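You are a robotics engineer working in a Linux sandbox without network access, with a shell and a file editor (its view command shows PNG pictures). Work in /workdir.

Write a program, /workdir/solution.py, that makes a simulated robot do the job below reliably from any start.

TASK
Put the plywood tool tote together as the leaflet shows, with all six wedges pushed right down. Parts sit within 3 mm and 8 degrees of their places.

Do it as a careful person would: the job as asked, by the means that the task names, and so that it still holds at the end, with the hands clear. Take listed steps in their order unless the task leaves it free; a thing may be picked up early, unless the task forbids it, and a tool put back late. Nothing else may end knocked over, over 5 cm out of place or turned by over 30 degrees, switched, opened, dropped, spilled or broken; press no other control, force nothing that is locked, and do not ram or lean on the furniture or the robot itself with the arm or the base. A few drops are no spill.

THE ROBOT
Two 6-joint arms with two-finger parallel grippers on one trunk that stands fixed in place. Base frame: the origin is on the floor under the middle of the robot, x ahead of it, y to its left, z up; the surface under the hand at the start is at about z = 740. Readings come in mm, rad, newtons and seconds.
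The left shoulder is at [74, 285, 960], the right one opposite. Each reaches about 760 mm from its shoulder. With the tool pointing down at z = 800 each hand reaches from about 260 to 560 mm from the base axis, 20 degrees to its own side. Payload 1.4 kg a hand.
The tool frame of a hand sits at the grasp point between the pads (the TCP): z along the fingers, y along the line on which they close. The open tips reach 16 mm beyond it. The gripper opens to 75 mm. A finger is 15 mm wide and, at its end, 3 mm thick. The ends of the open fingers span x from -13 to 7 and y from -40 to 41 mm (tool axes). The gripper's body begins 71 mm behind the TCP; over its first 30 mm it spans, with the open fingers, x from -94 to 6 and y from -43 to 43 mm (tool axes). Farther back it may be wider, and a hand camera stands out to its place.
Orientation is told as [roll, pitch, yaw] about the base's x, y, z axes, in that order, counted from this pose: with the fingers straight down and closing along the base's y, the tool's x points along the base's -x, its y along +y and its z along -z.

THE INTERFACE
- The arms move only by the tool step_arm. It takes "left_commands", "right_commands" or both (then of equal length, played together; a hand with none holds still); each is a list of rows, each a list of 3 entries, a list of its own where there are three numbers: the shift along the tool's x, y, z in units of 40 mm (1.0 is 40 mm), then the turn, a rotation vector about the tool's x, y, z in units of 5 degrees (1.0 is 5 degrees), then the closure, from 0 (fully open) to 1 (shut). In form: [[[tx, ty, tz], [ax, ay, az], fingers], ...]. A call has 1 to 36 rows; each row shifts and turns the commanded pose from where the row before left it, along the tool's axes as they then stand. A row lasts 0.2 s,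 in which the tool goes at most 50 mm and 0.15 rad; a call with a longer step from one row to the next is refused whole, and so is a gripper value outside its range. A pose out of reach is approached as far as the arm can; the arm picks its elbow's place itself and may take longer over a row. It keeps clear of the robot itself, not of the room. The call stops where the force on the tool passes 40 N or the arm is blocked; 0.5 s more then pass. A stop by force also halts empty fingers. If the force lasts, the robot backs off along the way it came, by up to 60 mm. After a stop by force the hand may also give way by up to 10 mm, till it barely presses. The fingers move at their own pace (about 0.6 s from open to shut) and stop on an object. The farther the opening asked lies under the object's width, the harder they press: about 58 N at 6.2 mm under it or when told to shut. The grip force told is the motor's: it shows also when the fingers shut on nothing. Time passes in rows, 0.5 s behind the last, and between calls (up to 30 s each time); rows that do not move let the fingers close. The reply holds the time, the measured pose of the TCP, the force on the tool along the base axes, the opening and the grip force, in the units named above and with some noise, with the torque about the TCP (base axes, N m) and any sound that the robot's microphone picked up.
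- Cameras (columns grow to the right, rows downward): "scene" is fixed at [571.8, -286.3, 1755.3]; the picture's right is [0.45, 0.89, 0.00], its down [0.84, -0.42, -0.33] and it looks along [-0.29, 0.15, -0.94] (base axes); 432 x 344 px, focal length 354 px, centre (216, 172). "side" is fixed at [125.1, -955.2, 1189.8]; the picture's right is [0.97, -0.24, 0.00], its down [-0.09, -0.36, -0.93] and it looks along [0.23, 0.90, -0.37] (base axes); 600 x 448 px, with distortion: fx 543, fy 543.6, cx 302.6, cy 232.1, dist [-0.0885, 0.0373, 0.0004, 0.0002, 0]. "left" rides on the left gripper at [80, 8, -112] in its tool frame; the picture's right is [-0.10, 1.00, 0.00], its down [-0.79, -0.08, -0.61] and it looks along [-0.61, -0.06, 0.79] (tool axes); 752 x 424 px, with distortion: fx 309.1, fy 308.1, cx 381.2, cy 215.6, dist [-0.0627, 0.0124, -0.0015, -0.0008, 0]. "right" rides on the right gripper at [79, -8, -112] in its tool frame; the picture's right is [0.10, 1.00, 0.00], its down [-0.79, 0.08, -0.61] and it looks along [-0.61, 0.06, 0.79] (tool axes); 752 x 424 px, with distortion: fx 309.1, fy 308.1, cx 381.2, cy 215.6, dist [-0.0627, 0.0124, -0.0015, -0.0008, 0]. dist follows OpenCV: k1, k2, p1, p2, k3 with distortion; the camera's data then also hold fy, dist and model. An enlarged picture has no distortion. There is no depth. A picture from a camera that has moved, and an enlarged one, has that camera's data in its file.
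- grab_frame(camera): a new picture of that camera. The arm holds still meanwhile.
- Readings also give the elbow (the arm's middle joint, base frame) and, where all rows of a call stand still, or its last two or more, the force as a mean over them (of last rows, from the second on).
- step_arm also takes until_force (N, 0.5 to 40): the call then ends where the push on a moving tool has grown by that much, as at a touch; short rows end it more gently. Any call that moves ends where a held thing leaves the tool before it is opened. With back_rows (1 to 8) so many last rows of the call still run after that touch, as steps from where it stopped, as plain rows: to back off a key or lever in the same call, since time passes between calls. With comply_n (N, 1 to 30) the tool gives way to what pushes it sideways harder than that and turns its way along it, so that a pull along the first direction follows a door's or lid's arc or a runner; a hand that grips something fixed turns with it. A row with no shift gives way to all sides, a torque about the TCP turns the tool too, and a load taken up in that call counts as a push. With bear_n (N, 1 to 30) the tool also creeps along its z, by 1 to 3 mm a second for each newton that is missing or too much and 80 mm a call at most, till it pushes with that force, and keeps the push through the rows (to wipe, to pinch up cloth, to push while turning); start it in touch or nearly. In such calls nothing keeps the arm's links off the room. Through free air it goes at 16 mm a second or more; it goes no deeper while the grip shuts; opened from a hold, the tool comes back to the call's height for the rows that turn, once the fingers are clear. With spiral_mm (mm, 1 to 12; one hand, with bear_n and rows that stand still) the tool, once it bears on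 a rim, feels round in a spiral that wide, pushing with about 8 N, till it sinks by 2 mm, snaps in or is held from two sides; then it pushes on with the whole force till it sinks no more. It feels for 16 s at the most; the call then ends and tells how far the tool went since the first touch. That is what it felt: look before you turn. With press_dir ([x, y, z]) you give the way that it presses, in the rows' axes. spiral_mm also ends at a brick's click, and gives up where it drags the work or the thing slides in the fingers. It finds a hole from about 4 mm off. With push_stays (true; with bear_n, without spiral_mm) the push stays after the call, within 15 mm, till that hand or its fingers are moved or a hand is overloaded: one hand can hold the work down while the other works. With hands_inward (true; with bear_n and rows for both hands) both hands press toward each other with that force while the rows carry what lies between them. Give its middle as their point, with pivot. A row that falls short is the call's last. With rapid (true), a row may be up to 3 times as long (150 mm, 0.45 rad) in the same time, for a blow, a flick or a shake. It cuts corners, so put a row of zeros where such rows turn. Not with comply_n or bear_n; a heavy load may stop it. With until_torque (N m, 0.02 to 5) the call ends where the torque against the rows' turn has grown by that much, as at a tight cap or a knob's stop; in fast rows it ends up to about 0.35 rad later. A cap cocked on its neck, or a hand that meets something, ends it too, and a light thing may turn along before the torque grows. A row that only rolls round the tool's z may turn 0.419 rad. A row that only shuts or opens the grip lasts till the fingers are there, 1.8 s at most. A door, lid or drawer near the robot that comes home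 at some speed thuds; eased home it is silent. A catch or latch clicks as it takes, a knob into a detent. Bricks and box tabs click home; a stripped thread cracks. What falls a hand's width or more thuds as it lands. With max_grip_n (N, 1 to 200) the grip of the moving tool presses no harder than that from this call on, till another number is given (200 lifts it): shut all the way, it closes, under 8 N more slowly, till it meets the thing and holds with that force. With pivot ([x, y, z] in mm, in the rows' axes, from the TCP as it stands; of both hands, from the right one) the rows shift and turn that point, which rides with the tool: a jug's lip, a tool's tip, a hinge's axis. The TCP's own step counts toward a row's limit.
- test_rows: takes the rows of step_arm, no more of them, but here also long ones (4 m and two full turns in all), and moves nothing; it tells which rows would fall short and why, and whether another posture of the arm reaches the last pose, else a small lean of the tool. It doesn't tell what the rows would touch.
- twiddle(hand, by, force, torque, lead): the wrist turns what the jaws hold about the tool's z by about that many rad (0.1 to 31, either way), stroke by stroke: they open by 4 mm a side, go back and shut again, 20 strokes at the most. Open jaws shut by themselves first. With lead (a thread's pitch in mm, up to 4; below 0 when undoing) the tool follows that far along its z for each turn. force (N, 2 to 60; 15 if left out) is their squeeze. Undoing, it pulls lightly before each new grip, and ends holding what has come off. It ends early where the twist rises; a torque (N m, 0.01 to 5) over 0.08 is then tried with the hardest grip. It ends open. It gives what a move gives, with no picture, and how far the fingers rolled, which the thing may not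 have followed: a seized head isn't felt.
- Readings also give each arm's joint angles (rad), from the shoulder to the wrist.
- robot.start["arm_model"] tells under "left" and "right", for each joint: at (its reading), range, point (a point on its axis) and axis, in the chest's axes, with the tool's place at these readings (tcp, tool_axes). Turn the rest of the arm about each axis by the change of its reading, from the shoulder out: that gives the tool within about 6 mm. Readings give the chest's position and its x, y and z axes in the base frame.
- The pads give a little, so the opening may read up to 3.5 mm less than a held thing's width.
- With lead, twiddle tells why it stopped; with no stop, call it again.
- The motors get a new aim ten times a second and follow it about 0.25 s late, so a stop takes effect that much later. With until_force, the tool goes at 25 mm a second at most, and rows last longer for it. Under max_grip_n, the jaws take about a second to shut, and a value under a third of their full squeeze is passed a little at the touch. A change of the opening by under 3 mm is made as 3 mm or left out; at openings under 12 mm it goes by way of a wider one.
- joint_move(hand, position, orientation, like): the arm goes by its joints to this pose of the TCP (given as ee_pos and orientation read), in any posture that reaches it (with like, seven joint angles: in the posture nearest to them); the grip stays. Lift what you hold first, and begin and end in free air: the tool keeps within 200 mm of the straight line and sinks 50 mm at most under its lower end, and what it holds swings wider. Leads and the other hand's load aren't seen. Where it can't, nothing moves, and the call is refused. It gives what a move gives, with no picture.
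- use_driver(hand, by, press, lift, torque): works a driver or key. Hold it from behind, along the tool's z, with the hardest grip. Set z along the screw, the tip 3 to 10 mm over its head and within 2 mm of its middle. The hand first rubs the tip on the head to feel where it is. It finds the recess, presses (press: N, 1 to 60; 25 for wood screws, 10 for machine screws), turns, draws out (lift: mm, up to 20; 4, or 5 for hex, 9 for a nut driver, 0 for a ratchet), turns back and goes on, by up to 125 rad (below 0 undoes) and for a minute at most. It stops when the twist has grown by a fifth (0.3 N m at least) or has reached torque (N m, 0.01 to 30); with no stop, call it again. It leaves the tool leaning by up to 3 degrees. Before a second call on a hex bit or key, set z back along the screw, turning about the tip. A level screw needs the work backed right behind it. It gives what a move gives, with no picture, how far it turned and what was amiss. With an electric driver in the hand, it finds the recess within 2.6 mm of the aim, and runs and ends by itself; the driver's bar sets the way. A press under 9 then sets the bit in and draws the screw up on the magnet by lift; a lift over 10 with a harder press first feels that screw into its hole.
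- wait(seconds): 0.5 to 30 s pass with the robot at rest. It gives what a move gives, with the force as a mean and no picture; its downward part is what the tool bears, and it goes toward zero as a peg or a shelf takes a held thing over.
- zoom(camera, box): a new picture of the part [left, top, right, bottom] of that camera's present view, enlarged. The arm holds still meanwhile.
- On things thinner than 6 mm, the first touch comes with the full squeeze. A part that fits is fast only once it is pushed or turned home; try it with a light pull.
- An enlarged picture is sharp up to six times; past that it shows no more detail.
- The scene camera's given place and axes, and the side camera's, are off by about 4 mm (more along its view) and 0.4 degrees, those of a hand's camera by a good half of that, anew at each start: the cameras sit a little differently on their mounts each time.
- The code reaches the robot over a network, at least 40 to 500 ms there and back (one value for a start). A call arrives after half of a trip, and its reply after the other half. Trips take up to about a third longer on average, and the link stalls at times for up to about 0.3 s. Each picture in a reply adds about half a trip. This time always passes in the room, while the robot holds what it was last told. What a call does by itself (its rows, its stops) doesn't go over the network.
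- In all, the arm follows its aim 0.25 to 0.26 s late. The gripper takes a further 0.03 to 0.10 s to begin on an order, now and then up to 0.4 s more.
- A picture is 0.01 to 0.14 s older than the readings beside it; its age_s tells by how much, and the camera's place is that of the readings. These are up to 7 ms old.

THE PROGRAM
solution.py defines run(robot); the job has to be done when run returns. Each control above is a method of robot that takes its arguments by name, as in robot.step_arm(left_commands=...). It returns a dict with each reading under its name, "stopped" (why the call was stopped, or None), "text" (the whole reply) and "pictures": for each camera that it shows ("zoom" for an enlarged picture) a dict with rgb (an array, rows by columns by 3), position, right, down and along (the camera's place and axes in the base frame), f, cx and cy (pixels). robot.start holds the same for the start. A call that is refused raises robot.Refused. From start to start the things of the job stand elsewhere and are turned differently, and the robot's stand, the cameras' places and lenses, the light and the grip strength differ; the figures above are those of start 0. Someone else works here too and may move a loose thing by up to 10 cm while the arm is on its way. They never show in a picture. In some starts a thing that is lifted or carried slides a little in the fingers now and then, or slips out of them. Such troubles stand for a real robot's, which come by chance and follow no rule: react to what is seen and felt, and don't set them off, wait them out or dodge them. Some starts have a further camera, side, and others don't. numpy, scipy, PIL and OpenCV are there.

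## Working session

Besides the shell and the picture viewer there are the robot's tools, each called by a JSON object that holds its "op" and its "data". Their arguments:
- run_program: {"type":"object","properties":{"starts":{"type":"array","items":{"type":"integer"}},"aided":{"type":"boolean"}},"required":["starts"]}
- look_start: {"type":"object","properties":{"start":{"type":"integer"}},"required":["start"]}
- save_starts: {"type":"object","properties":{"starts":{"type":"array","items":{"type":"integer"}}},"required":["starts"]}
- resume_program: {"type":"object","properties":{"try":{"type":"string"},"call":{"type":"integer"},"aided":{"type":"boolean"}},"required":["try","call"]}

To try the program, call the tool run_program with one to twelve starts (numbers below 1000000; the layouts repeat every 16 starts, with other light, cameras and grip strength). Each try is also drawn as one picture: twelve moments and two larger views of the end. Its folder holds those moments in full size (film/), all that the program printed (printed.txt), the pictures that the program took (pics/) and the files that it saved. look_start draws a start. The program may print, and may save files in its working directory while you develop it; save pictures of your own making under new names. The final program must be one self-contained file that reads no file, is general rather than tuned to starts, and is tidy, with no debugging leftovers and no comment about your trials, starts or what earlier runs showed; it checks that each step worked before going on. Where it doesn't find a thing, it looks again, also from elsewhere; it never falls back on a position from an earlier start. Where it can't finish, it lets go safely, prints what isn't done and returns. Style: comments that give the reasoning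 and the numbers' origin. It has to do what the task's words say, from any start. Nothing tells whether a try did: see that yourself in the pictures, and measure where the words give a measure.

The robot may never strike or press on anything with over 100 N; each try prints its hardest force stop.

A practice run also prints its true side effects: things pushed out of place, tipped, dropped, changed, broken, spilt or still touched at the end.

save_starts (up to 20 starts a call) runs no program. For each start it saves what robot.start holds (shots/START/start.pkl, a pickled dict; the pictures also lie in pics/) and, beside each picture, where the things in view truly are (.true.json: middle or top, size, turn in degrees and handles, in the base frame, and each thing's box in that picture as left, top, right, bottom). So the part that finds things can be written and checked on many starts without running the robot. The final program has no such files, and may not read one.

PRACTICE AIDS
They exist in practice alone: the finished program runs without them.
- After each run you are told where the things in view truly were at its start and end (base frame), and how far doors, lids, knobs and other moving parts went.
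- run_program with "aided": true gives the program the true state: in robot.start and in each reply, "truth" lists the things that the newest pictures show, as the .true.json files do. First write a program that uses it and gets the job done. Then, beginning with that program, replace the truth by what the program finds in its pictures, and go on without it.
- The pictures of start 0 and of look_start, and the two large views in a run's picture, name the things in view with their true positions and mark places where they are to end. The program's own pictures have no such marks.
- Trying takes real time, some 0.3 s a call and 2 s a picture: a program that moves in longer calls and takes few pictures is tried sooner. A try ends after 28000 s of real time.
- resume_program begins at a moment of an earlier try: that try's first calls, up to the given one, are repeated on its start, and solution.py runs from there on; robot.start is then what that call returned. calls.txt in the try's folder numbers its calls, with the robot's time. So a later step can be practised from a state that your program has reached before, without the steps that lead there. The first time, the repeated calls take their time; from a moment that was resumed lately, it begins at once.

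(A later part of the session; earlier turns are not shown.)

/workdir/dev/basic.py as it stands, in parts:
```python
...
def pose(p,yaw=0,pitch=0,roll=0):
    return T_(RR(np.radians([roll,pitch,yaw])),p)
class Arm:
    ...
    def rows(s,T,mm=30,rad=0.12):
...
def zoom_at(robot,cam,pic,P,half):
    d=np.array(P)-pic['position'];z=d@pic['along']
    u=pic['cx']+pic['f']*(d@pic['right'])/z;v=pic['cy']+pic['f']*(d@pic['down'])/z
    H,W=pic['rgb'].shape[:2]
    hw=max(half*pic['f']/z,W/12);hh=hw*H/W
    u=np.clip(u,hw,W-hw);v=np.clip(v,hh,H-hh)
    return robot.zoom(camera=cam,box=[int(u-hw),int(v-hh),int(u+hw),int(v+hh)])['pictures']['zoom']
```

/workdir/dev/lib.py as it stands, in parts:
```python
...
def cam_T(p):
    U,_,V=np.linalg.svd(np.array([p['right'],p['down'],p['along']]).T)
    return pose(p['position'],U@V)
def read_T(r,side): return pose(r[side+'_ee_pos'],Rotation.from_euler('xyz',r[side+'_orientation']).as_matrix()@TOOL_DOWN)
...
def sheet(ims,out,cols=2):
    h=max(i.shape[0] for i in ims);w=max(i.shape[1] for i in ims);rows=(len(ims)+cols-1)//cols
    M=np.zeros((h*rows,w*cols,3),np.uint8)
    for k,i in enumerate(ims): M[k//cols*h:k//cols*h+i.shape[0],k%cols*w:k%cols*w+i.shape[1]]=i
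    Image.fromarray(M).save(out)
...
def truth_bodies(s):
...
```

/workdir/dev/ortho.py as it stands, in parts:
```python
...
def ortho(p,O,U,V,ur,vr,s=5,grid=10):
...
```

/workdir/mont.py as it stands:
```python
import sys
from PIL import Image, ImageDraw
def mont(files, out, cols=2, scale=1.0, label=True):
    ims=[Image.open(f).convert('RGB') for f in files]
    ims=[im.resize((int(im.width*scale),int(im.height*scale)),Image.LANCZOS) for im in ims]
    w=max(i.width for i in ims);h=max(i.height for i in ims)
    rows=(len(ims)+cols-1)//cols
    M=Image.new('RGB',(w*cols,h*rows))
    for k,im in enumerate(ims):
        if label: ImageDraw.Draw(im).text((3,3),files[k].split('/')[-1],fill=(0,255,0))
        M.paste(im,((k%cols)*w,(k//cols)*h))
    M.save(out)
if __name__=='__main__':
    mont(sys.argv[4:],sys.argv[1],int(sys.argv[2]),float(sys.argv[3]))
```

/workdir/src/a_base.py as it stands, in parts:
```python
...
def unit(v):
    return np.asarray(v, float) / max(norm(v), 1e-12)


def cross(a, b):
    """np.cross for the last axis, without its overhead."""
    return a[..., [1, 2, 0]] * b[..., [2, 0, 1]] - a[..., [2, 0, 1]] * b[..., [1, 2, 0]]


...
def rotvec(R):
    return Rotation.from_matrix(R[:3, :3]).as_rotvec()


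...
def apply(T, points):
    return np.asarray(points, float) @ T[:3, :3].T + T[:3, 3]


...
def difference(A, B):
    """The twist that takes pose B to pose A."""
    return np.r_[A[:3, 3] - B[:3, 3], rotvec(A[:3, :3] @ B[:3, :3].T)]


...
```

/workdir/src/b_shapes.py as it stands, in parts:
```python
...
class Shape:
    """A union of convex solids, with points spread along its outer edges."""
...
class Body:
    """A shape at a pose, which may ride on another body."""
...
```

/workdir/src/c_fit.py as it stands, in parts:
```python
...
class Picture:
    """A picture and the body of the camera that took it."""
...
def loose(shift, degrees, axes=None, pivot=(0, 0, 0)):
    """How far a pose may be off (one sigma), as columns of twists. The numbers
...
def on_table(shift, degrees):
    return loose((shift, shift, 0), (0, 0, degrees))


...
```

View /workdir/tmp/m1.png

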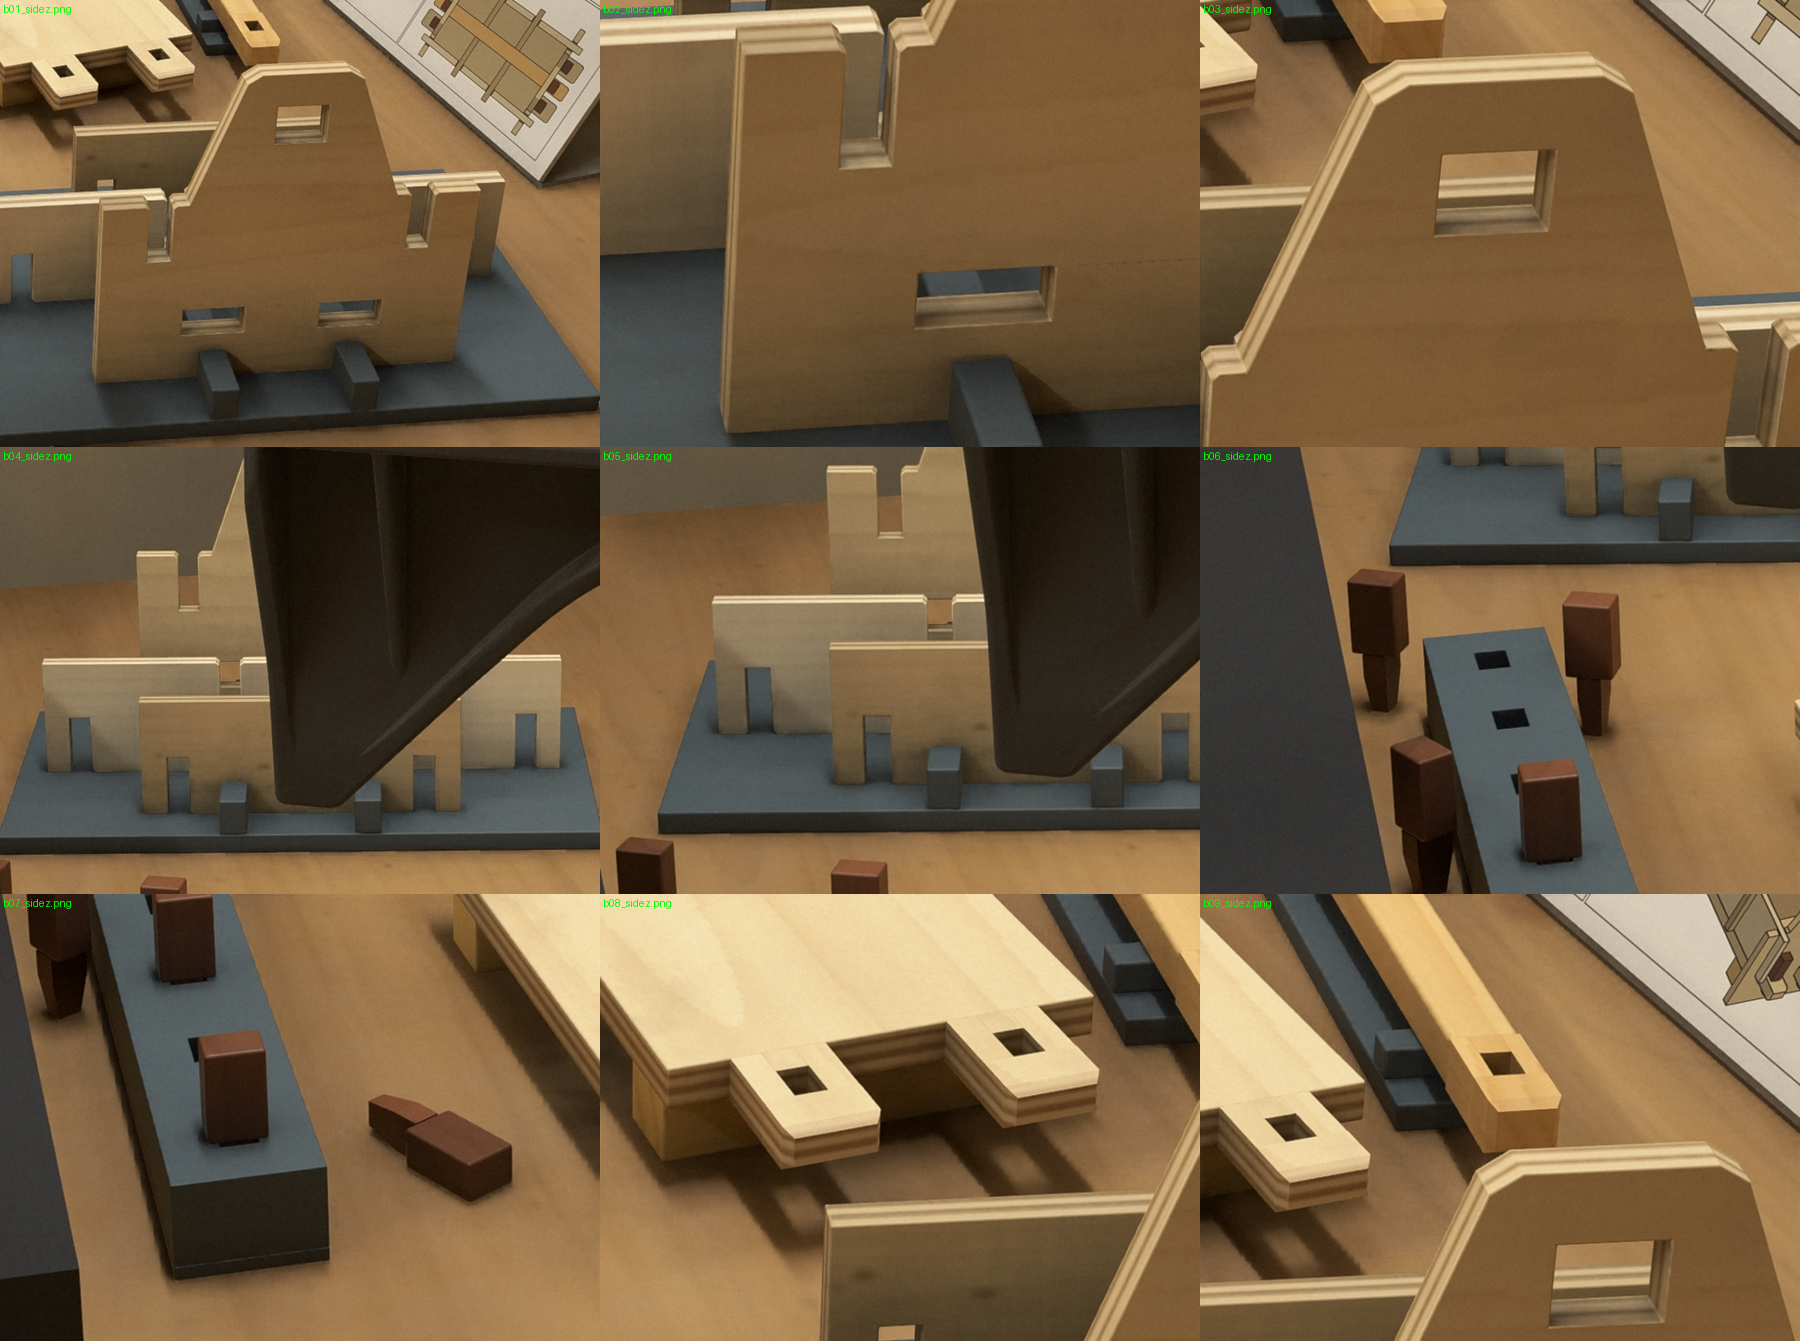

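```bash
cd /workdir; python3 mont.py tmp/m1.png 3 1.0 tmp/a01_sidez.png tmp/a03_sidez.png tmp/a06_sidez.png tmp/a08_sidez.png tmp/a11_sidez.png tmp/a09_right.png; python3 -c "
from PIL import Image;import numpy as np
a=np.array(Image.open('tmp/m1.png'))/255.;Image.fromarray((255*a**.55).astype('uint8')).save('tmp/m1.png')"; cat dev/ortho.py
```

```text
import numpy as np, cv2, pickle
def proj(p,P):
    d=P-p['position'];z=d@p['along']
    return np.stack([p['cx']+p['f']*(d@p['right'])/z-.5,p['cy']+p['f']*(d@p['down'])/z-.5],-1)
def ortho(p,O,U,V,ur,vr,s=5,grid=10):
    u=np.arange(ur[0],ur[1],1/s);v=np.arange(vr[1],vr[0],-1/s)
    P=np.array(O)+u[None,:,None]*np.array(U)+v[:,None,None]*np.array(V)
    m=proj(p,P).astype(np.float32)
    im=cv2.remap(p['rgb'],m[...,0],m[...,1],cv2.INTER_CUBIC)
    im=(255*(im/255.)**.75).astype(np.uint8)
    for a in range(int(np.ceil(ur[0]/grid))*grid,ur[1],grid):
        for b in range(int(np.ceil(vr[0]/grid))*grid,vr[1],grid):
            x=int(round((a-ur[0])*s));y=int(round((vr[1]-b)*s));cv2.circle(im,(x,y),1,(0,255,255),-1)
        cv2.putText(im,str(a),(int((a-ur[0])*s)-8,10),0,.35,(0,255,0))
    for b in range(int(np.ceil(vr[0]/grid))*grid,vr[1],grid): cv2.putText(im,str(b),(0,int((vr[1]-b)*s)+3),0,.35,(0,255,0))
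    return im
def dirs(y):
    y=np.radians(y);return np.array([np.cos(y),np.sin(y),0]),np.array([-np.sin(y),np.cos(y),0])
Z=np.array([0,0,1.])
```

View /workdir/tmp/m1.png

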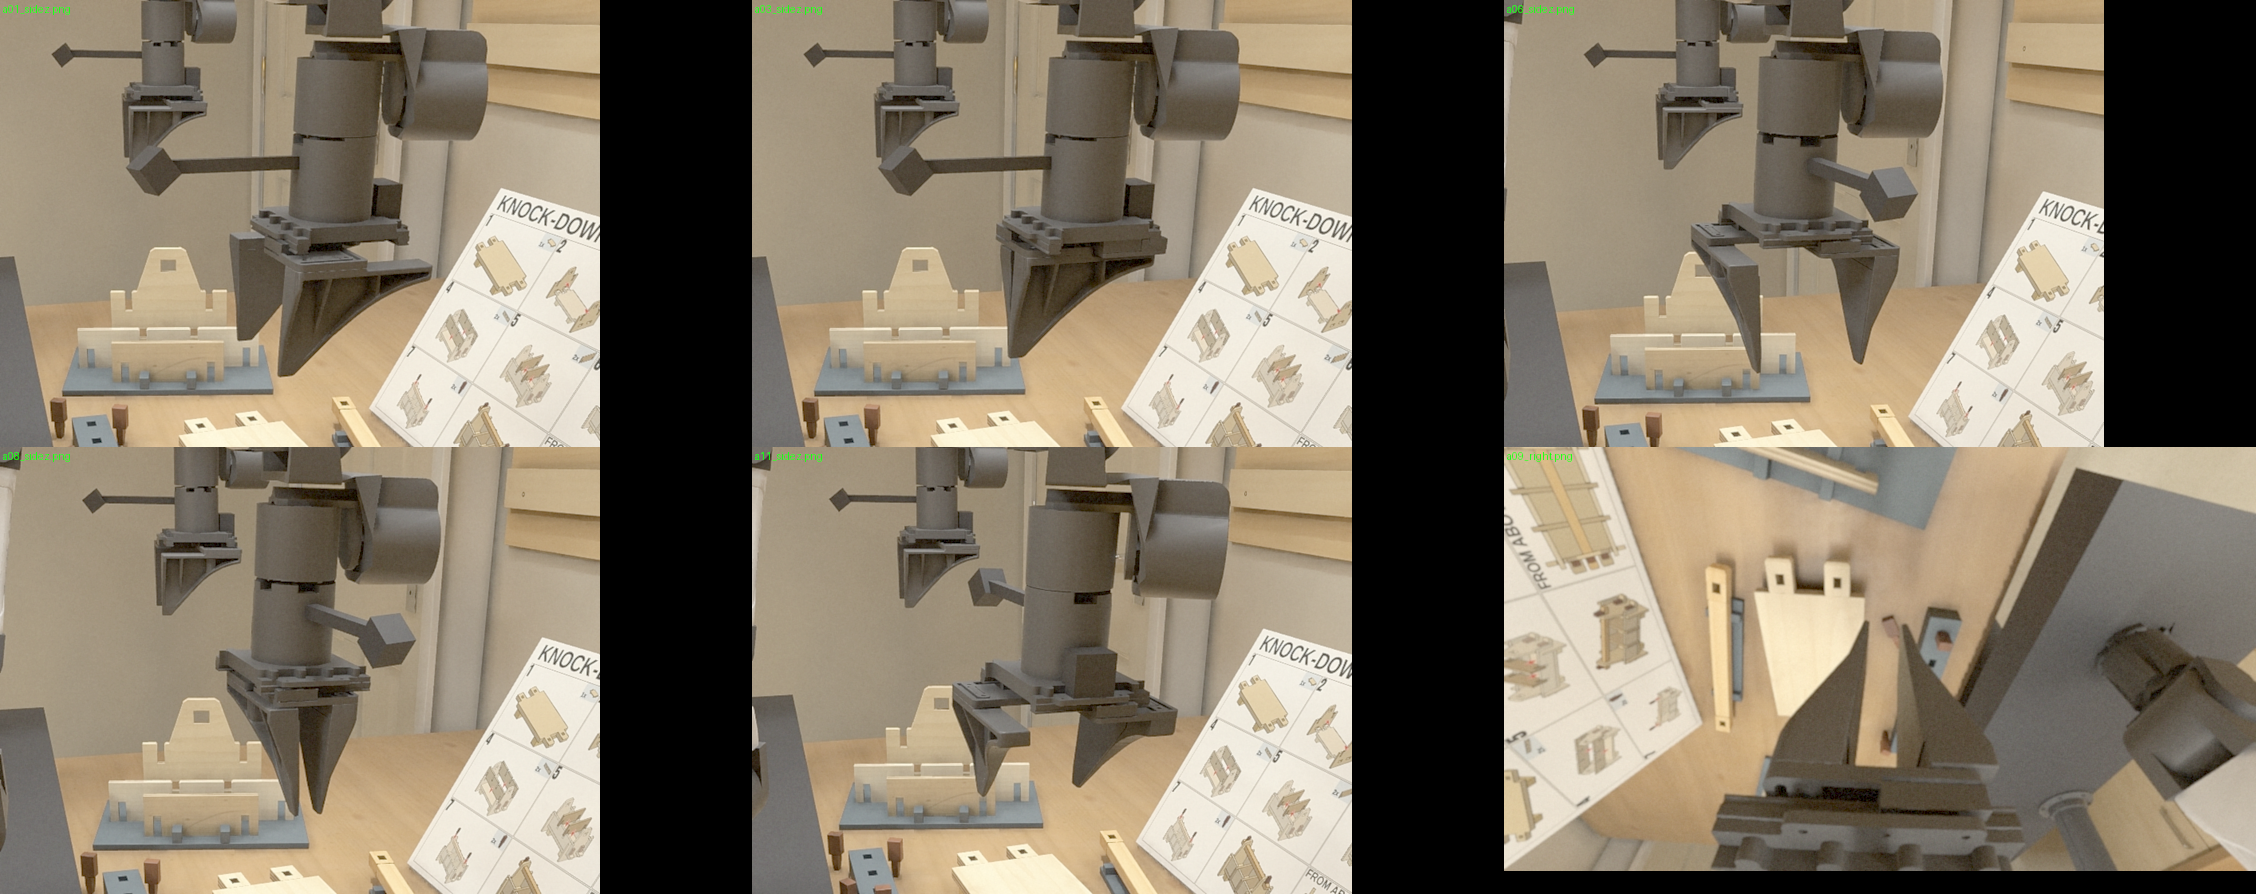

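```bash
cd /workdir; cat > src/d_kin.py <<'E'
# ---------------------------------------------------------------------------
# Kinematics. Lengths and ranges are those of robot.start["arm_model"]. The six
# angles are: swing about the upright, shoulder, elbow and wrist pitch, wrist
# yaw, and roll; with the last two the same way round for both arms.
# ---------------------------------------------------------------------------

SHOULDER_OUT, UPPER_ARM, WRIST_LINK = 20.0, 264.0, 74.0
FOREARM, FOREARM_BEND = np.hypot(245, 60), np.arctan2(60, 245)
WRIST_TO_TCP = np.array([44.0, 0.0, 166.3])     # tool axes
LOWEST = np.array([-148, -88, 2, -88, -88, -118]) * DEG
HIGHEST = np.array([148, 118, 175, 88, 88, 118]) * DEG


def forward(q, foot):
    """Tool poses, joint points and joint axes for angles q (..., 6); foot lies on the first axis."""
    swing, shoulder, elbow, pitch, yaw, roll = np.moveaxis(np.asarray(q, float), -1, 0)[..., None]
    out = np.cos(swing) * X + np.sin(swing) * Y
    side = np.cos(swing) * Y - np.sin(swing) * X
    forearm = shoulder + elbow - FOREARM_BEND
    tilt = shoulder + elbow + pitch - np.pi / 2
    link, under = np.cos(tilt) * out - np.sin(tilt) * Z, -np.sin(tilt) * out - np.cos(tilt) * Z
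    z, across = np.cos(yaw) * link + np.sin(yaw) * side, np.cos(yaw) * side - np.sin(yaw) * link
    x, y = np.cos(roll) * under + np.sin(roll) * across, np.cos(roll) * across - np.sin(roll) * under
    p1 = foot + SHOULDER_OUT * out
    p2 = p1 + UPPER_ARM * (np.sin(shoulder) * out + np.cos(shoulder) * Z)
    p3 = p2 + FOREARM * (np.sin(forearm) * out + np.cos(forearm) * Z)
    wrist = p3 + WRIST_LINK * link
    T = np.zeros(x.shape[:-1] + (4, 4))
    T[..., :3, :3] = np.stack([x, y, z], -1)
    T[..., :3, 3] = wrist + T[..., :3, :3] @ WRIST_TO_TCP
    T[..., 3, 3] = 1
    points = np.stack([foot + 0 * out, p1, p2, p3, wrist, wrist], -2)
    return T, points, np.stack([Z + 0 * out, side, side, side, -under, z], -2)


def inverse(T, foot):
    """The angles, elbow up, for tool poses (..., 4, 4); NaN where the arm is too short."""
    x, y, z = (T[..., :3, i] for i in range(3))
    wrist = T[..., :3, 3] - T[..., :3, :3] @ WRIST_TO_TCP - foot
    swing = np.arctan2(wrist[..., 1], wrist[..., 0])
    out = np.cos(swing)[..., None] * X + np.sin(swing)[..., None] * Y
    side = cross(Z, out)
    yaw = np.arcsin(np.clip((z * side).sum(-1), -1, 1))
    roll = np.arctan2((x * side).sum(-1), (y * side).sum(-1))
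    tilt = np.pi / 2 - np.arctan2((z * out).sum(-1), -z[..., 2])
    a = (wrist * out).sum(-1) - SHOULDER_OUT - WRIST_LINK * np.cos(tilt)
    b = wrist[..., 2] + WRIST_LINK * np.sin(tilt)
    fold = (a * a + b * b - UPPER_ARM ** 2 - FOREARM ** 2) / (2 * UPPER_ARM * FOREARM)
    fold = np.arccos(np.where(np.abs(fold) < 1, fold, np.nan))
    shoulder = np.arctan2(a, b) - np.arctan2(FOREARM * np.sin(fold), UPPER_ARM + FOREARM * np.cos(fold))
    elbow = fold + FOREARM_BEND
    return np.stack([swing, shoulder, elbow, tilt - shoulder - elbow + np.pi / 2, yaw, roll], -1)


def jacobian(q, foot):
    T, points, axes = forward(q, foot)
    return np.hstack([cross(axes, T[:3, 3] - points), axes]).T


def spare(q):
    """The least angle left to any joint's stop, or to a stretched elbow."""
    left = np.minimum(q - LOWEST, HIGHEST - q).min(-1)
    return np.nan_to_num(np.minimum(left, (q[..., 2] - FOREARM_BEND) / 2 - 5 * DEG), nan=-1.0)


E
cd dev; python3 - <<'E'
from lib import *
for s in (0,4,7):
    D=pickle.load(open(f'/workdir/runs/006_start{s}/log.pkl','rb'));st=D['start']
    for side in ('left','right'):
        foot=np.array(st['chest position'])+np.array(st['arm_model'][side]['point'][0])*(1,1,0)
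        d=[];e=[]
        for x in D['log']:
            r=x['r'];T=read_T(r,side);q=inverse(T,foot);j=np.array(r[side+'_joint angles'])[[0,1,3,4,5,6]]
            sg=1 if side=='right' else -1
            j2=np.array([sg*j[0],j[1],j[2],j[3],-sg*(j[4]-np.pi/2),sg*j[5]])
            d.append(q-j2);e.append(difference(forward(q,foot)[0],T))
        print(side,foot,np.mean(d,0)/DEG,np.std(d,0)/DEG,np.abs(e).max())
print(st['arm_model']['left']['range'])
E
```

```text
left [ 60.  300.  960.1] [-0.01  0.01  0.01 -0.01  0.01  0.01] [0.04 0.04 0.05 0.04 0.04 0.05] 4.547473508864641e-13
right [  60.  -300.   960.1] [ 0.02  0.    0.04 -0.04  0.01 -0.03] [0.04 0.06 0.06 0.06 0.03 0.05] 3.410605131648481e-13
left [ 60.  299.9 960.1] [ 0.01  0.    0.01 -0.   -0.01  0.04] [0.04 0.05 0.07 0.06 0.04 0.05] 3.410605131648481e-13
right [  60.  -300.1  960.1] [ 0.01 -0.    0.04 -0.04  0.    0.02] [0.04 0.05 0.06 0.05 0.04 0.06] 3.410605131648481e-13
left [ 59.9 300.  960.1] [ 0.    0.01 -0.   -0.02 -0.01 -0.01] [0.04 0.05 0.06 0.05 0.03 0.05] 3.410605131648481e-13
right [  59.9 -300.   960.1] [-0.    0.03 -0.02  0.    0.01 -0.01] [0.05 0.06 0.07 0.07 0.05 0.05] 3.410605131648481e-13
[[-2.58309, 3.01942], [-1.53589, 2.05949], [0.0, 0.0], [0.03491, 3.05433], [-1.53589, 1.53589], [0.03491, 3.10669], [-2.05949, 2.05949]]
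```

```bash
cd /workdir; cat > dev/raw.py <<'E'
from lib import *
from basic import zoom_at
class Raw:
    def __init__(s,robot,side):
        s.robot,s.side=robot,side;st=robot.start
        s.foot=np.array(st['chest position'])+np.array(st['arm_model'][side]['point'][0])*(1,1,0)
        s.r=st;s.aim=s.q();s.grip=0
    def q(s): return inverse(read_T(s.r,s.side),s.foot)
    def jm(s,T):
        s.r=s.robot.joint_move(hand=s.side,position=list(T[:3,3]),orientation=list(Rotation.from_matrix(T[:3,:3]@TOOL_DOWN).as_euler('xyz')))
        s.aim=inverse(T,s.foot)
    def path(s,qs,**k):
        Ts=forward(np.array([s.aim]+list(qs)),s.foot)[0];rows=[]
        for a,b in zip(Ts,Ts[1:]):
            D=inv(a)@b;rows.append([list(D[:3,3]/40),list(rotvec(D)/DEG/5),s.grip])
        s.r=s.robot.step_arm(**{s.side+'_commands':rows},**k);s.aim=np.array(qs[-1])
    def pic(s): return s.robot.grab_frame(camera=s.side)['pictures'][s.side]
def tool(p,yaw=0,lean=0): return pose(p,rot(Z*yaw*DEG)@rot(-Y*lean*DEG)@TOOL_DOWN)
E
cat > solution.py <<'E'
import sys; sys.path.insert(0,'/workdir/dev')
from raw import *
def run(robot):
    st=robot.start;R=Raw(robot,'right');L=Raw(robot,'left');out=dict(start=st,ortho=[],wave=[])
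    L.jm(tool([150,560,1000],70))
    if 'side' in st['pictures'] and abs(st['right_ee_pos'][0]-312.6)<1:
        sp=st['pictures']['side'];P=np.array([340,-330,930.]);d=unit(P+[0,0,60]-sp['position'])
        up=unit(Z-d*d[2]);h=cross(d,up)
        for name,Rm in (('y',np.array([cross(d,-up),d,-up]).T),('x',np.array([-d,cross(-up,-d),-up]).T)):
            for g in (0,1):
                if g==0: R.jm(pose(P,Rm))
                R.grip=g;R.path([R.aim]*4)
                T=read_T(R.r,'right')
                out['ortho'].append((name,g,R.r,zoom_at(robot,'side',sp,apply(T,[-10,0,-90]),190),zoom_at(robot,'side',sp,apply(T,[-30,0,-35]),90),R.pic()))
        R.grip=0;R.path([R.aim]*4)
    R.jm(tool([150,-560,1000],-70))
    out['scene']=[robot.grab_frame(camera='scene')['pictures']['scene']]
    for P in ([420,0,760],[420,-400,760],[420,400,760]): out['scene'].append(zoom_at(robot,'scene',st['pictures']['scene'],P,330))
    R.jm(tool([430,-130,880],20,15));q0=R.aim.copy()
    for n in range(70):
        ph=(n/np.array([24,28,32,20,26,22])+.25)%1
        R.path([q0+(1-4*np.abs(ph-.5))*np.array([1.2,1.7,1.7,1.5,1.5,1.5])*DEG])
        out['wave'].append((R.aim.copy(),R.r,R.pic()))
    pickle.dump(out,open('log.pkl','wb'))
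E
```

```text
(no output)
```

{"op": "run_program", "data": {"starts": [0,1]}}

```text
start 0: the program ran to its end; ended at 107 s after 166 calls; force stops 0; side effects: none; picture: runs/008_start0/film.png
truly, at the start (base frame, mm): tote floor middle [372.0, -170.0, 758.0], turned -85.0 degrees; handle bar middle [495.0, -148.0, 767.0], turned -97.0 degrees; tote end middle [362.0, 258.0, 824.0], turned -12.0 degrees; tote side middle [350.0, 205.0, 776.0], turned -12.0 degrees; tote divider middle [338.0, 151.0, 776.0], turned -12.0 degrees; tote end middle [379.0, -508.0, 824.0], turned -9.0 degrees; tote side middle [387.0, -454.0, 776.0], turned -9.0 degrees; tote divider middle [396.0, -399.0, 776.0], turned -9.0 degrees; wedge middle [187.0, 28.0, 763.0], turned -118.0 degrees; wedge middle [252.0, -7.0, 763.0], turned -114.0 degrees; wedge middle [188.0, -106.0, 763.0], turned 28.0 degrees; wedge middle [220.0, -143.0, 770.0], turned -90.0 degrees; wedge middle [276.0, -216.0, 746.0], turned -10.0 degrees; wedge middle [220.0, -235.0, 770.0], turned -90.0 degrees; right panel holder middle [387.0, -454.0, 752.0], turned -99.0 degrees; wedge block middle [220.0, -120.0, 754.0], turned -90.0 degrees
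truly, at the end (base frame, mm): tote floor middle [372.0, -170.0, 758.0], turned -85.0 degrees; handle bar middle [495.0, -148.0, 767.0], turned -97.0 degrees; tote end middle [362.0, 258.0, 824.0], turned -12.0 degrees; tote side middle [350.0, 205.0, 776.0], turned -12.0 degrees; tote divider middle [338.0, 151.0, 776.0], turned -12.0 degrees; tote end middle [379.0, -508.0, 824.0], turned -9.0 degrees; tote side middle [387.0, -454.0, 776.0], turned -9.0 degrees; tote divider middle [396.0, -399.0, 776.0], turned -9.0 degrees; wedge middle [187.0, 28.0, 763.0], turned -118.0 degrees; wedge middle [252.0, -7.0, 763.0], turned -114.0 degrees; wedge middle [188.0, -106.0, 763.0], turned 28.0 degrees; wedge middle [220.0, -143.0, 770.0], turned -90.0 degrees; wedge middle [276.0, -216.0, 746.0], turned -10.0 degrees; wedge middle [220.0, -235.0, 770.0], turned -90.0 degrees; handle rest middle [495.0, -148.0, 749.0], turned -97.0 degrees; wedge block middle [220.0, -120.0, 754.0], turned -90.0 degrees

start 1: the program ran to its end; ended at 71 s after 147 calls; force stops 0; side effects: none; picture: runs/008_start1/film.png
truly, at the start (base frame, mm): tote floor middle [406.0, -15.0, 758.0], turned -97.0 degrees; handle bar middle [543.0, -81.0, 767.0], turned -87.0 degrees; tote end middle [425.0, 348.0, 824.0], turned -10.0 degrees; tote side middle [415.0, 294.0, 776.0], turned -10.0 degrees; tote divider middle [405.0, 240.0, 776.0], turned -10.0 degrees; tote end middle [391.0, -425.0, 824.0], turned -21.0 degrees; tote side middle [411.0, -374.0, 776.0], turned -21.0 degrees; tote divider middle [430.0, -322.0, 776.0], turned -21.0 degrees; wedge middle [239.0, 108.0, 763.0], turned 28.0 degrees; wedge middle [303.0, 80.0, 763.0], turned -132.0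 degrees; wedge middle [315.0, 33.0, 748.0], turned 126.0 degrees; wedge middle [270.0, -43.0, 770.0], turned -90.0 degrees; wedge middle [270.0, -89.0, 770.0], turned -90.0 degrees; wedge middle [238.0, -121.0, 763.0], turned -159.0 degrees; wedge block middle [270.0, -20.0, 754.0], turned -90.0 degrees; left panel holder middle [415.0, 294.0, 752.0], turned -100.0 degrees
truly, at the end (base frame, mm): tote floor middle [406.0, -15.0, 758.0], turned -97.0 degrees; handle bar middle [543.0, -81.0, 767.0], turned -87.0 degrees; tote end middle [425.0, 348.0, 824.0], turned -10.0 degrees; tote side middle [415.0, 294.0, 776.0], turned -10.0 degrees; tote divider middle [405.0, 240.0, 776.0], turned -10.0 degrees; tote end middle [391.0, -425.0, 824.0], turned -21.0 degrees; tote side middle [411.0, -374.0, 776.0], turned -21.0 degrees; tote divider middle [430.0, -322.0, 776.0], turned -21.0 degrees; wedge middle [239.0, 108.0, 763.0], turned 28.0 degrees; wedge middle [303.0, 80.0, 763.0], turned -132.0 degrees; wedge middle [315.0, 33.0, 748.0], turned 126.0 degrees; wedge middle [270.0, -43.0, 770.0], turned -90.0 degrees; wedge middle [270.0, -89.0, 770.0], turned -90.0 degrees; wedge middle [238.0, -121.0, 763.0], turned -159.0 degrees; handle rest middle [543.0, -81.0, 749.0], turned -87.0 degrees; wedge block middle [270.0, -20.0, 754.0], turned -90.0 degrees
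```

```bash
cd /workdir/dev; cat > t4.py <<'E'
from lib import *
FING=Shape([np.vstack([box(-10,5,0,3,16,16),box(-50,7,0,16,-25,-25),box(-94,7,0,28,-71,-71)])])
FING2=Shape([s*(1,-1,1) for s in FING.solids])
BODY=Shape([box(-94,7,-66,66,-100,-64)])
W=1500;img=np.full((2*3*260,2*W//2*2//2*1+0,3),255,np.uint8);res={}
for s in (0,1):
    D=pickle.load(open(f'/workdir/runs/008_start{s}/log.pkl','rb'));B=truth_bodies(s);st=D['start']
    cam=Body('cam',None,cam_T(D['scene'][0]));pics=[Picture(p,cam) for p in D['scene'][1:]]
    Fit(pics,B,B,{cam:loose(4,.4)});Fit(pics,B,B,{x:on_table(.7,.6) for x in B},tries=1)
    side='right';foot=np.array(st['chest position'])+np.array(st['arm_model'][side]['point'][0])*(1,1,0)
    mount=inv(read_T(st,side))@cam_T(st['pictures'][side]);E=np.eye(4);A=[]
    for n,(aim,r,p) in enumerate(D['wave']):
        H=cam_T(p)@inv(mount);hand=Body('hand',None,H@E);c=Body('c',None,mount,hand)
        rob=[Body('f',FING,pose((0,37.5,0)),hand,3),Body('f',FING2,pose((0,-37.5,0)),hand,3),Body('b',BODY,None,hand,3)]
        pic=Picture(p,c)
        if n==0: Fit([pic],B,B+rob,{hand:loose(5,2.5)},tries=4)
        f=Fit([pic],B,B+rob,{hand:loose(1.5,.5)},tries=1);E=inv(H)@hand.T
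        A.append([aim,inverse(H,foot),inverse(hand.T,foot)])
    res[s]=np.array(A)
pickle.dump(res,open('/workdir/tmp/wave.pkl','wb'))
E
python3 t4.py; python3 -c "import matplotlib; print(matplotlib.__version__)"
cat > plot.py <<'E'
import numpy as np,cv2
def plot(curves,w=480,h=300,title=''):
    im=np.full((h,w,3),255,np.uint8);X=np.concatenate([c[0] for c in curves]);Y=np.concatenate([c[1] for c in curves])
    x0,x1,y0,y1=X.min(),X.max()+1e-9,Y.min(),Y.max()+1e-9
    f=lambda x,y:np.c_[40+(np.array(x)-x0)/(x1-x0)*(w-50),h-20-(np.array(y)-y0)/(y1-y0)*(h-40)].astype(np.int32)
    for v in np.linspace(y0,y1,5): p=f([x0,x1],[v,v]);cv2.line(im,tuple(p[0]),tuple(p[1]),(220,220,220));cv2.putText(im,f'{v:.2f}',(0,int(p[0,1])),0,.35,(0,0,0))
    for v in np.linspace(x0,x1,5): p=f([v,v],[y0,y1]);cv2.line(im,tuple(p[0]),tuple(p[1]),(220,220,220));cv2.putText(im,f'{v:.2f}',(int(p[0,0])-12,h-5),0,.35,(0,0,0))
    for c,col in zip(curves,[(0,0,0),(220,0,0),(0,0,255),(0,150,0),(200,0,200),(0,170,170)]):
        P=f(*c);cv2.polylines(im,[P],False,col,1,cv2.LINE_AA)
        for p in P: cv2.circle(im,tuple(p),2,col,-1)
    cv2.putText(im,title,(50,12),0,.45,(0,0,0));return im
E
python3 - <<'E'
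from lib import *
from plot import plot
res=pickle.load(open('/workdir/tmp/wave.pkl','rb'));ims=[]
for j in range(6):
    for s in (0,1):
        A=res[s][:,:,j]/DEG;A=A-[A[:,0].mean(),A[:,0].mean(),(A[:,2]-A[:,1]).mean()+A[:,0].mean()];n=np.arange(len(A))
        ims.append(plot([(n,A[:,0]),(n,A[:,1]),(n,A[:,2])],560,250,f'j{j+1} s{s} aim/read(red)/true(blue)'))
sheet(ims,'/workdir/tmp/m1.png',2)
E
```

```text
Traceback (most recent call last):
  File "<string>", line 1, in <module>
    import matplotlib; print(matplotlib.__version__)
    ^^^^^^^^^^^^^^^^^
ModuleNotFoundError: No module named 'matplotlib'
```

View /workdir/tmp/m1.png

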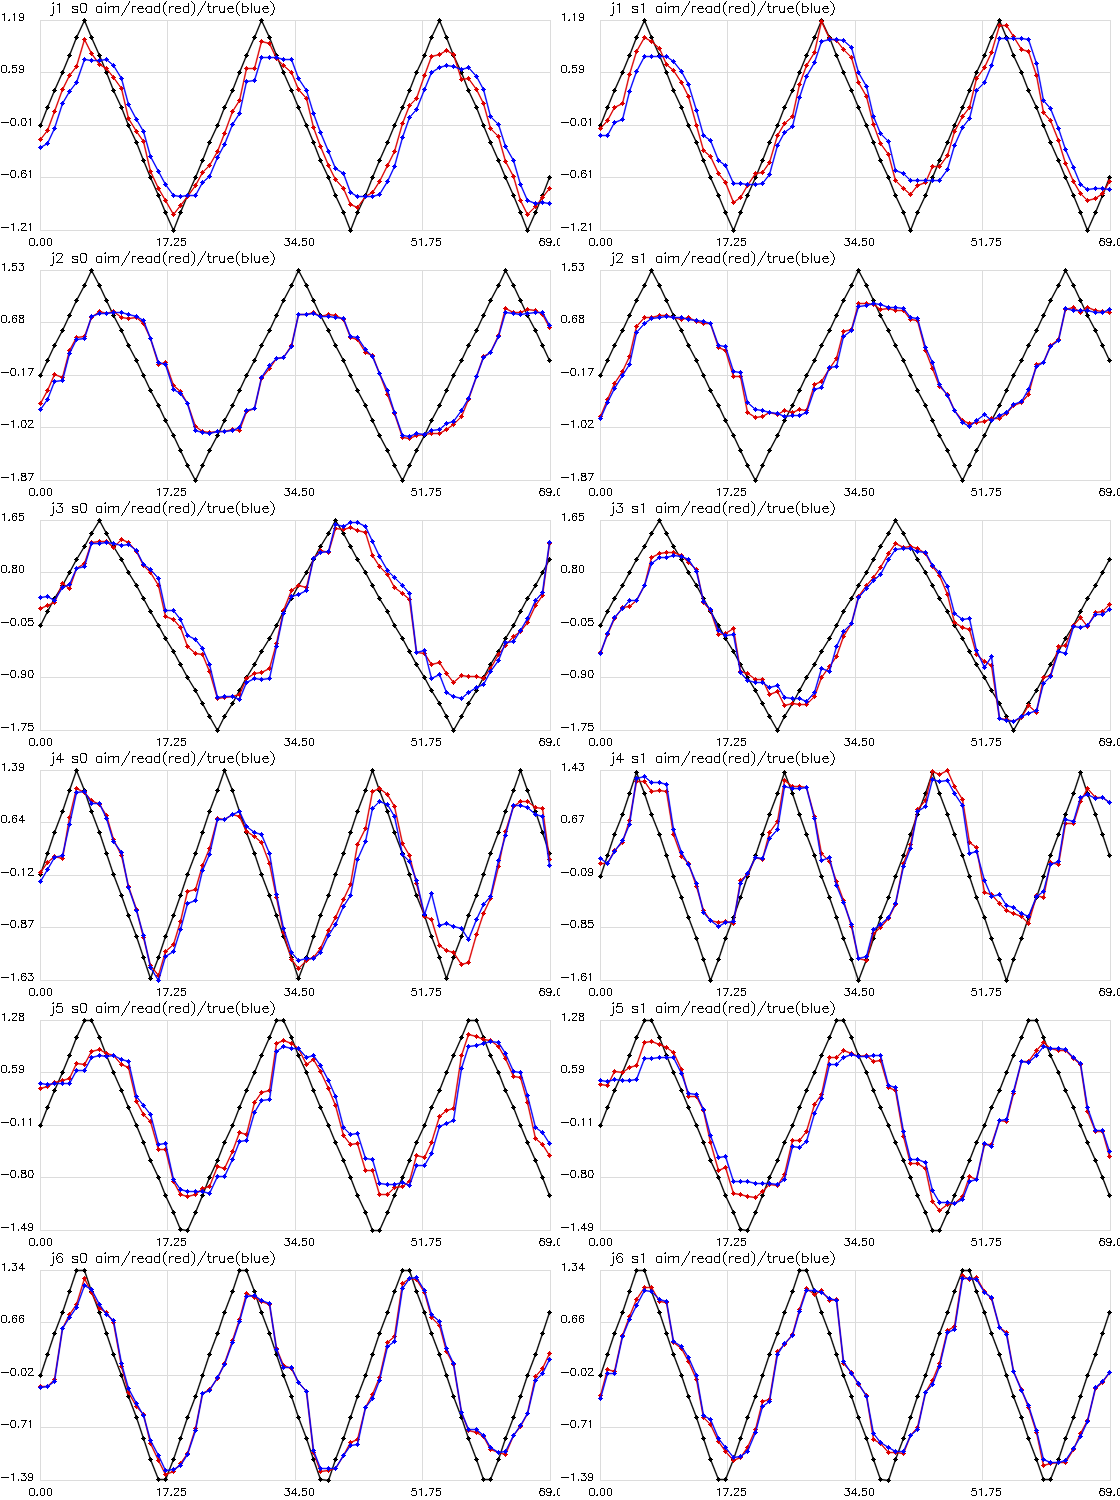

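```bash
cd /workdir/dev; python3 - <<'E'
from lib import *
from plot import plot
res=pickle.load(open('/workdir/tmp/wave.pkl','rb'));ims=[]
for j in (0,3,4,5):
    cs=[]
    for s in (0,1):
        A=res[s][:,:,j]/DEG;d=A[:,1]-A[:,2];cs.append((A[:,0]-A[:,1],d-np.median(d)))
    ims.append(plot(cs,560,300,f'j{j+1} read-true vs aim-read'))
sheet(ims,'/workdir/tmp/m1.png',2)
for s in (0,1):
    D=pickle.load(open(f'/workdir/runs/008_start{s}/log.pkl','rb'))
    foot=np.array([60,-300,960.1]);out=[]
    for (aim,r,p),A in zip(D['wave'],res[s]):
        J=jacobian(A[1],foot);tau=J.T@np.r_[np.array(r['right_wrist_force'])/1000,r['right_torque']]
        out.append(np.r_[(A[0]-A[1])/DEG,tau])
    out=np.array(out);print([round(np.polyfit(out[:,j]*DEG,out[:,6+j],1)[0],1) for j in range(6)],[round(np.corrcoef(out[:,j],out[:,6+j])[0,1],2) for j in range(6)])
print(out[:30,[0,6,1,7,3,9]].T)
E
```

```text
[np.float64(-21.4), np.float64(-11.0), np.float64(-22.0), np.float64(-10.5), np.float64(-5.3), np.float64(-3.1)] [np.float64(-0.38), np.float64(-0.43), np.float64(-0.34), np.float64(-0.26), np.float64(-0.41), np.float64(-0.53)]
[np.float64(-9.3), np.float64(-10.1), np.float64(-12.7), np.float64(-5.6), np.float64(0.8), np.float64(-2.9)] [np.float64(-0.16), np.float64(-0.43), np.float64(-0.18), np.float64(-0.14), np.float64(0.06), np.float64(-0.49)]
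[[ 0.04  0.14  0.2   0.36  0.22  0.16  0.2   0.04 -0.07 -0.09 -0.23 -0.28 -0.33 -0.19 -0.11 -0.24 -0.25 -0.34 -0.32 -0.17 -0.1  -0.04  0.14  0.23  0.12  0.19  0.3   0.14  0.12  0.17]
 [-0.28 -0.12 -0.11 -0.17 -0.18  0.15 -0.22  0.04 -0.03  0.27  0.26  0.1   0.09 -0.11 -0.18  0.12 -0.1  -0.51 -0.04  0.36 -0.12 -0.16  0.    0.27 -0.3  -0.04  0.13 -0.36  0.06 -0.06]
 [ 0.68  0.64  0.63  0.67  0.68  0.42  0.52  0.76  0.49  0.26  0.05 -0.17 -0.44 -0.62 -0.84 -1.08 -0.94 -1.12 -0.95 -1.19 -0.86 -1.01 -0.79 -0.61 -0.34 -0.15  0.12  0.32  0.57  0.4 ]
 [-0.18 -0.3  -0.13 -0.4  -0.11 -0.17 -0.26 -0.51 -0.33  0.2  -0.03 -0.31  0.55  0.15  0.3   0.04 -0.19  0.26 -0.01  0.62  0.39  0.16  0.44  0.53  0.36  0.22  0.15  0.08 -0.23  0.39]
 [-0.19  0.11  0.22  0.41  0.39  0.13 -0.17 -0.33 -0.64 -0.93 -0.61 -0.6  -0.79 -0.76 -0.71 -0.87 -0.53 -0.24  0.08 -0.24 -0.02  0.02  0.35  0.27  0.41  0.11 -0.11 -0.4  -0.69 -0.57]
 [ 0.02  0.01  0.31 -0.01  0.03  0.06  0.13  0.26  0.06  0.43 -0.1  -0.33  0.44 -0.07 -0.22  0.05 -0.36 -0.16 -0.37  0.1  -0.11 -0.36  0.03  0.2   0.29  0.46  0.02  0.27 -0.05  0.33]]
```

View /workdir/tmp/m1.png

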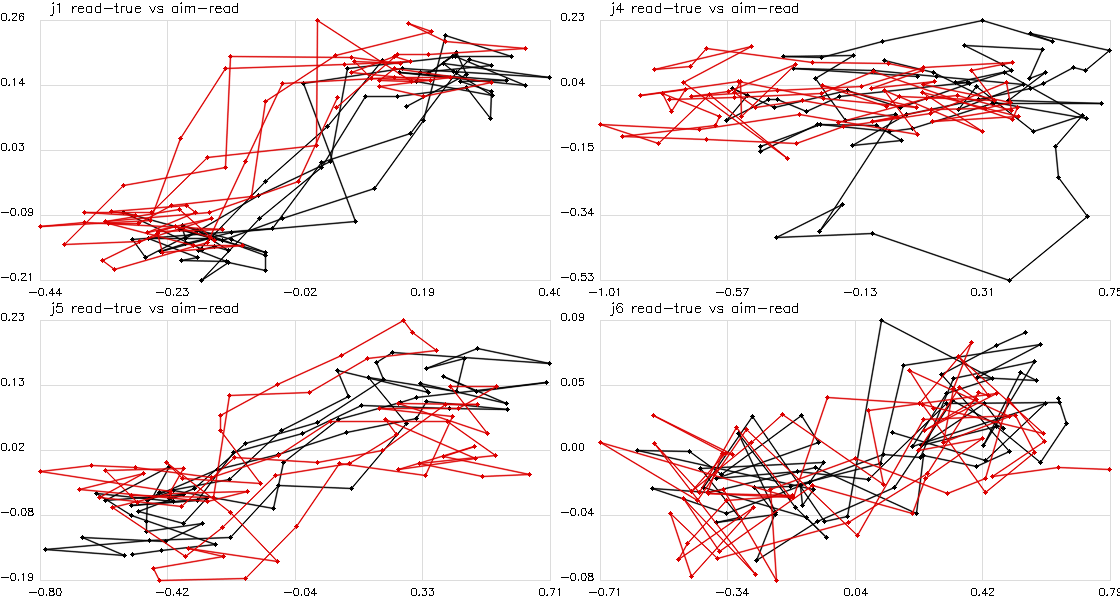

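```bash
cd /workdir; cat > solution.py <<'E'
import sys; sys.path.insert(0,'/workdir/dev')
from raw import *
def run(robot):
    st=robot.start;R=Raw(robot,'right');L=Raw(robot,'left');out=dict(start=st,pulse=[],dither=[])
    L.jm(tool([150,560,1000],70));rng=np.random.default_rng(int(st['right_ee_pos'][0]*10))
    for P in (tool([430,-130,880],20,15),tool([560,-150,880],80,30)):
        R.jm(P);q0=R.aim.copy();R.path([R.q()])
        for n in range(45):
            q=R.q();h=rng.uniform(.2,1,6)*np.array([.9,2.0,1.6,2.2,2.2,2.0])*DEG*np.where(rng.random(6)<.5+.3*np.tanh((q0-q)/DEG),1,-1)
            R.path([q+h,q]);out['pulse'].append((h,R.q()-q))
        for n in range(48):
            t=q0+rng.normal(0,.4,6)*DEG;kind=n%4;N,lo,hold=[(8,.2,1),(16,.2,1),(30,.3,1),(8,.2,2)][kind]
            A=np.array([.6,1.5,1.1,1.2,1.2,1.1])*DEG*(1 if hold==1 else .8)*rng.choice([-1,1],6)
            R.path([t+A*a*(-1)**i for i,a in enumerate(np.linspace(1,lo,N)) for _ in range(hold)]+[t]);out['dither'].append((kind,A,R.q()-t,difference(read_T(R.r,'right'),forward(t,R.foot)[0])))
    pickle.dump(out,open('log.pkl','wb'))
E
cd dev; python3 - <<'E'
from lib import *
from ortho import ortho
D=pickle.load(open('/workdir/runs/008_start0/log.pkl','rb'));ims=[]
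for name,g,r,big,small,hp in D['ortho']:
    T=read_T(r,'right');gap=r['right_finger_gap'];print(name,g,gap)
    if name=='y':
        s=np.sign((big['position']-T[:3,3])@T[:3,1])
        O=apply(T,[0,s*gap/2,0]);U=T[:3,0]
    else: O=T[:3,3];U=T[:3,1]
    for p in (big,small): p['rgb']=(255*(p['rgb']/255.)**.7).astype(np.uint8)
    if g==1: ims.append(ortho(big,O,U,-T[:3,2],(-150,110) if name=='y' else (-110,110),(-25,235),3,20))
    if (name,g)!=('y',0): ims.append(ortho(small,O,U,-T[:3,2],(-110,20) if name=='y' else (-75,75),(-25,100),6,10))
sheet(ims,'/workdir/tmp/m1.png',3)
E
```

```text
y 0 75.0
y 1 0.0
x 0 75.0
x 1 0.0
```

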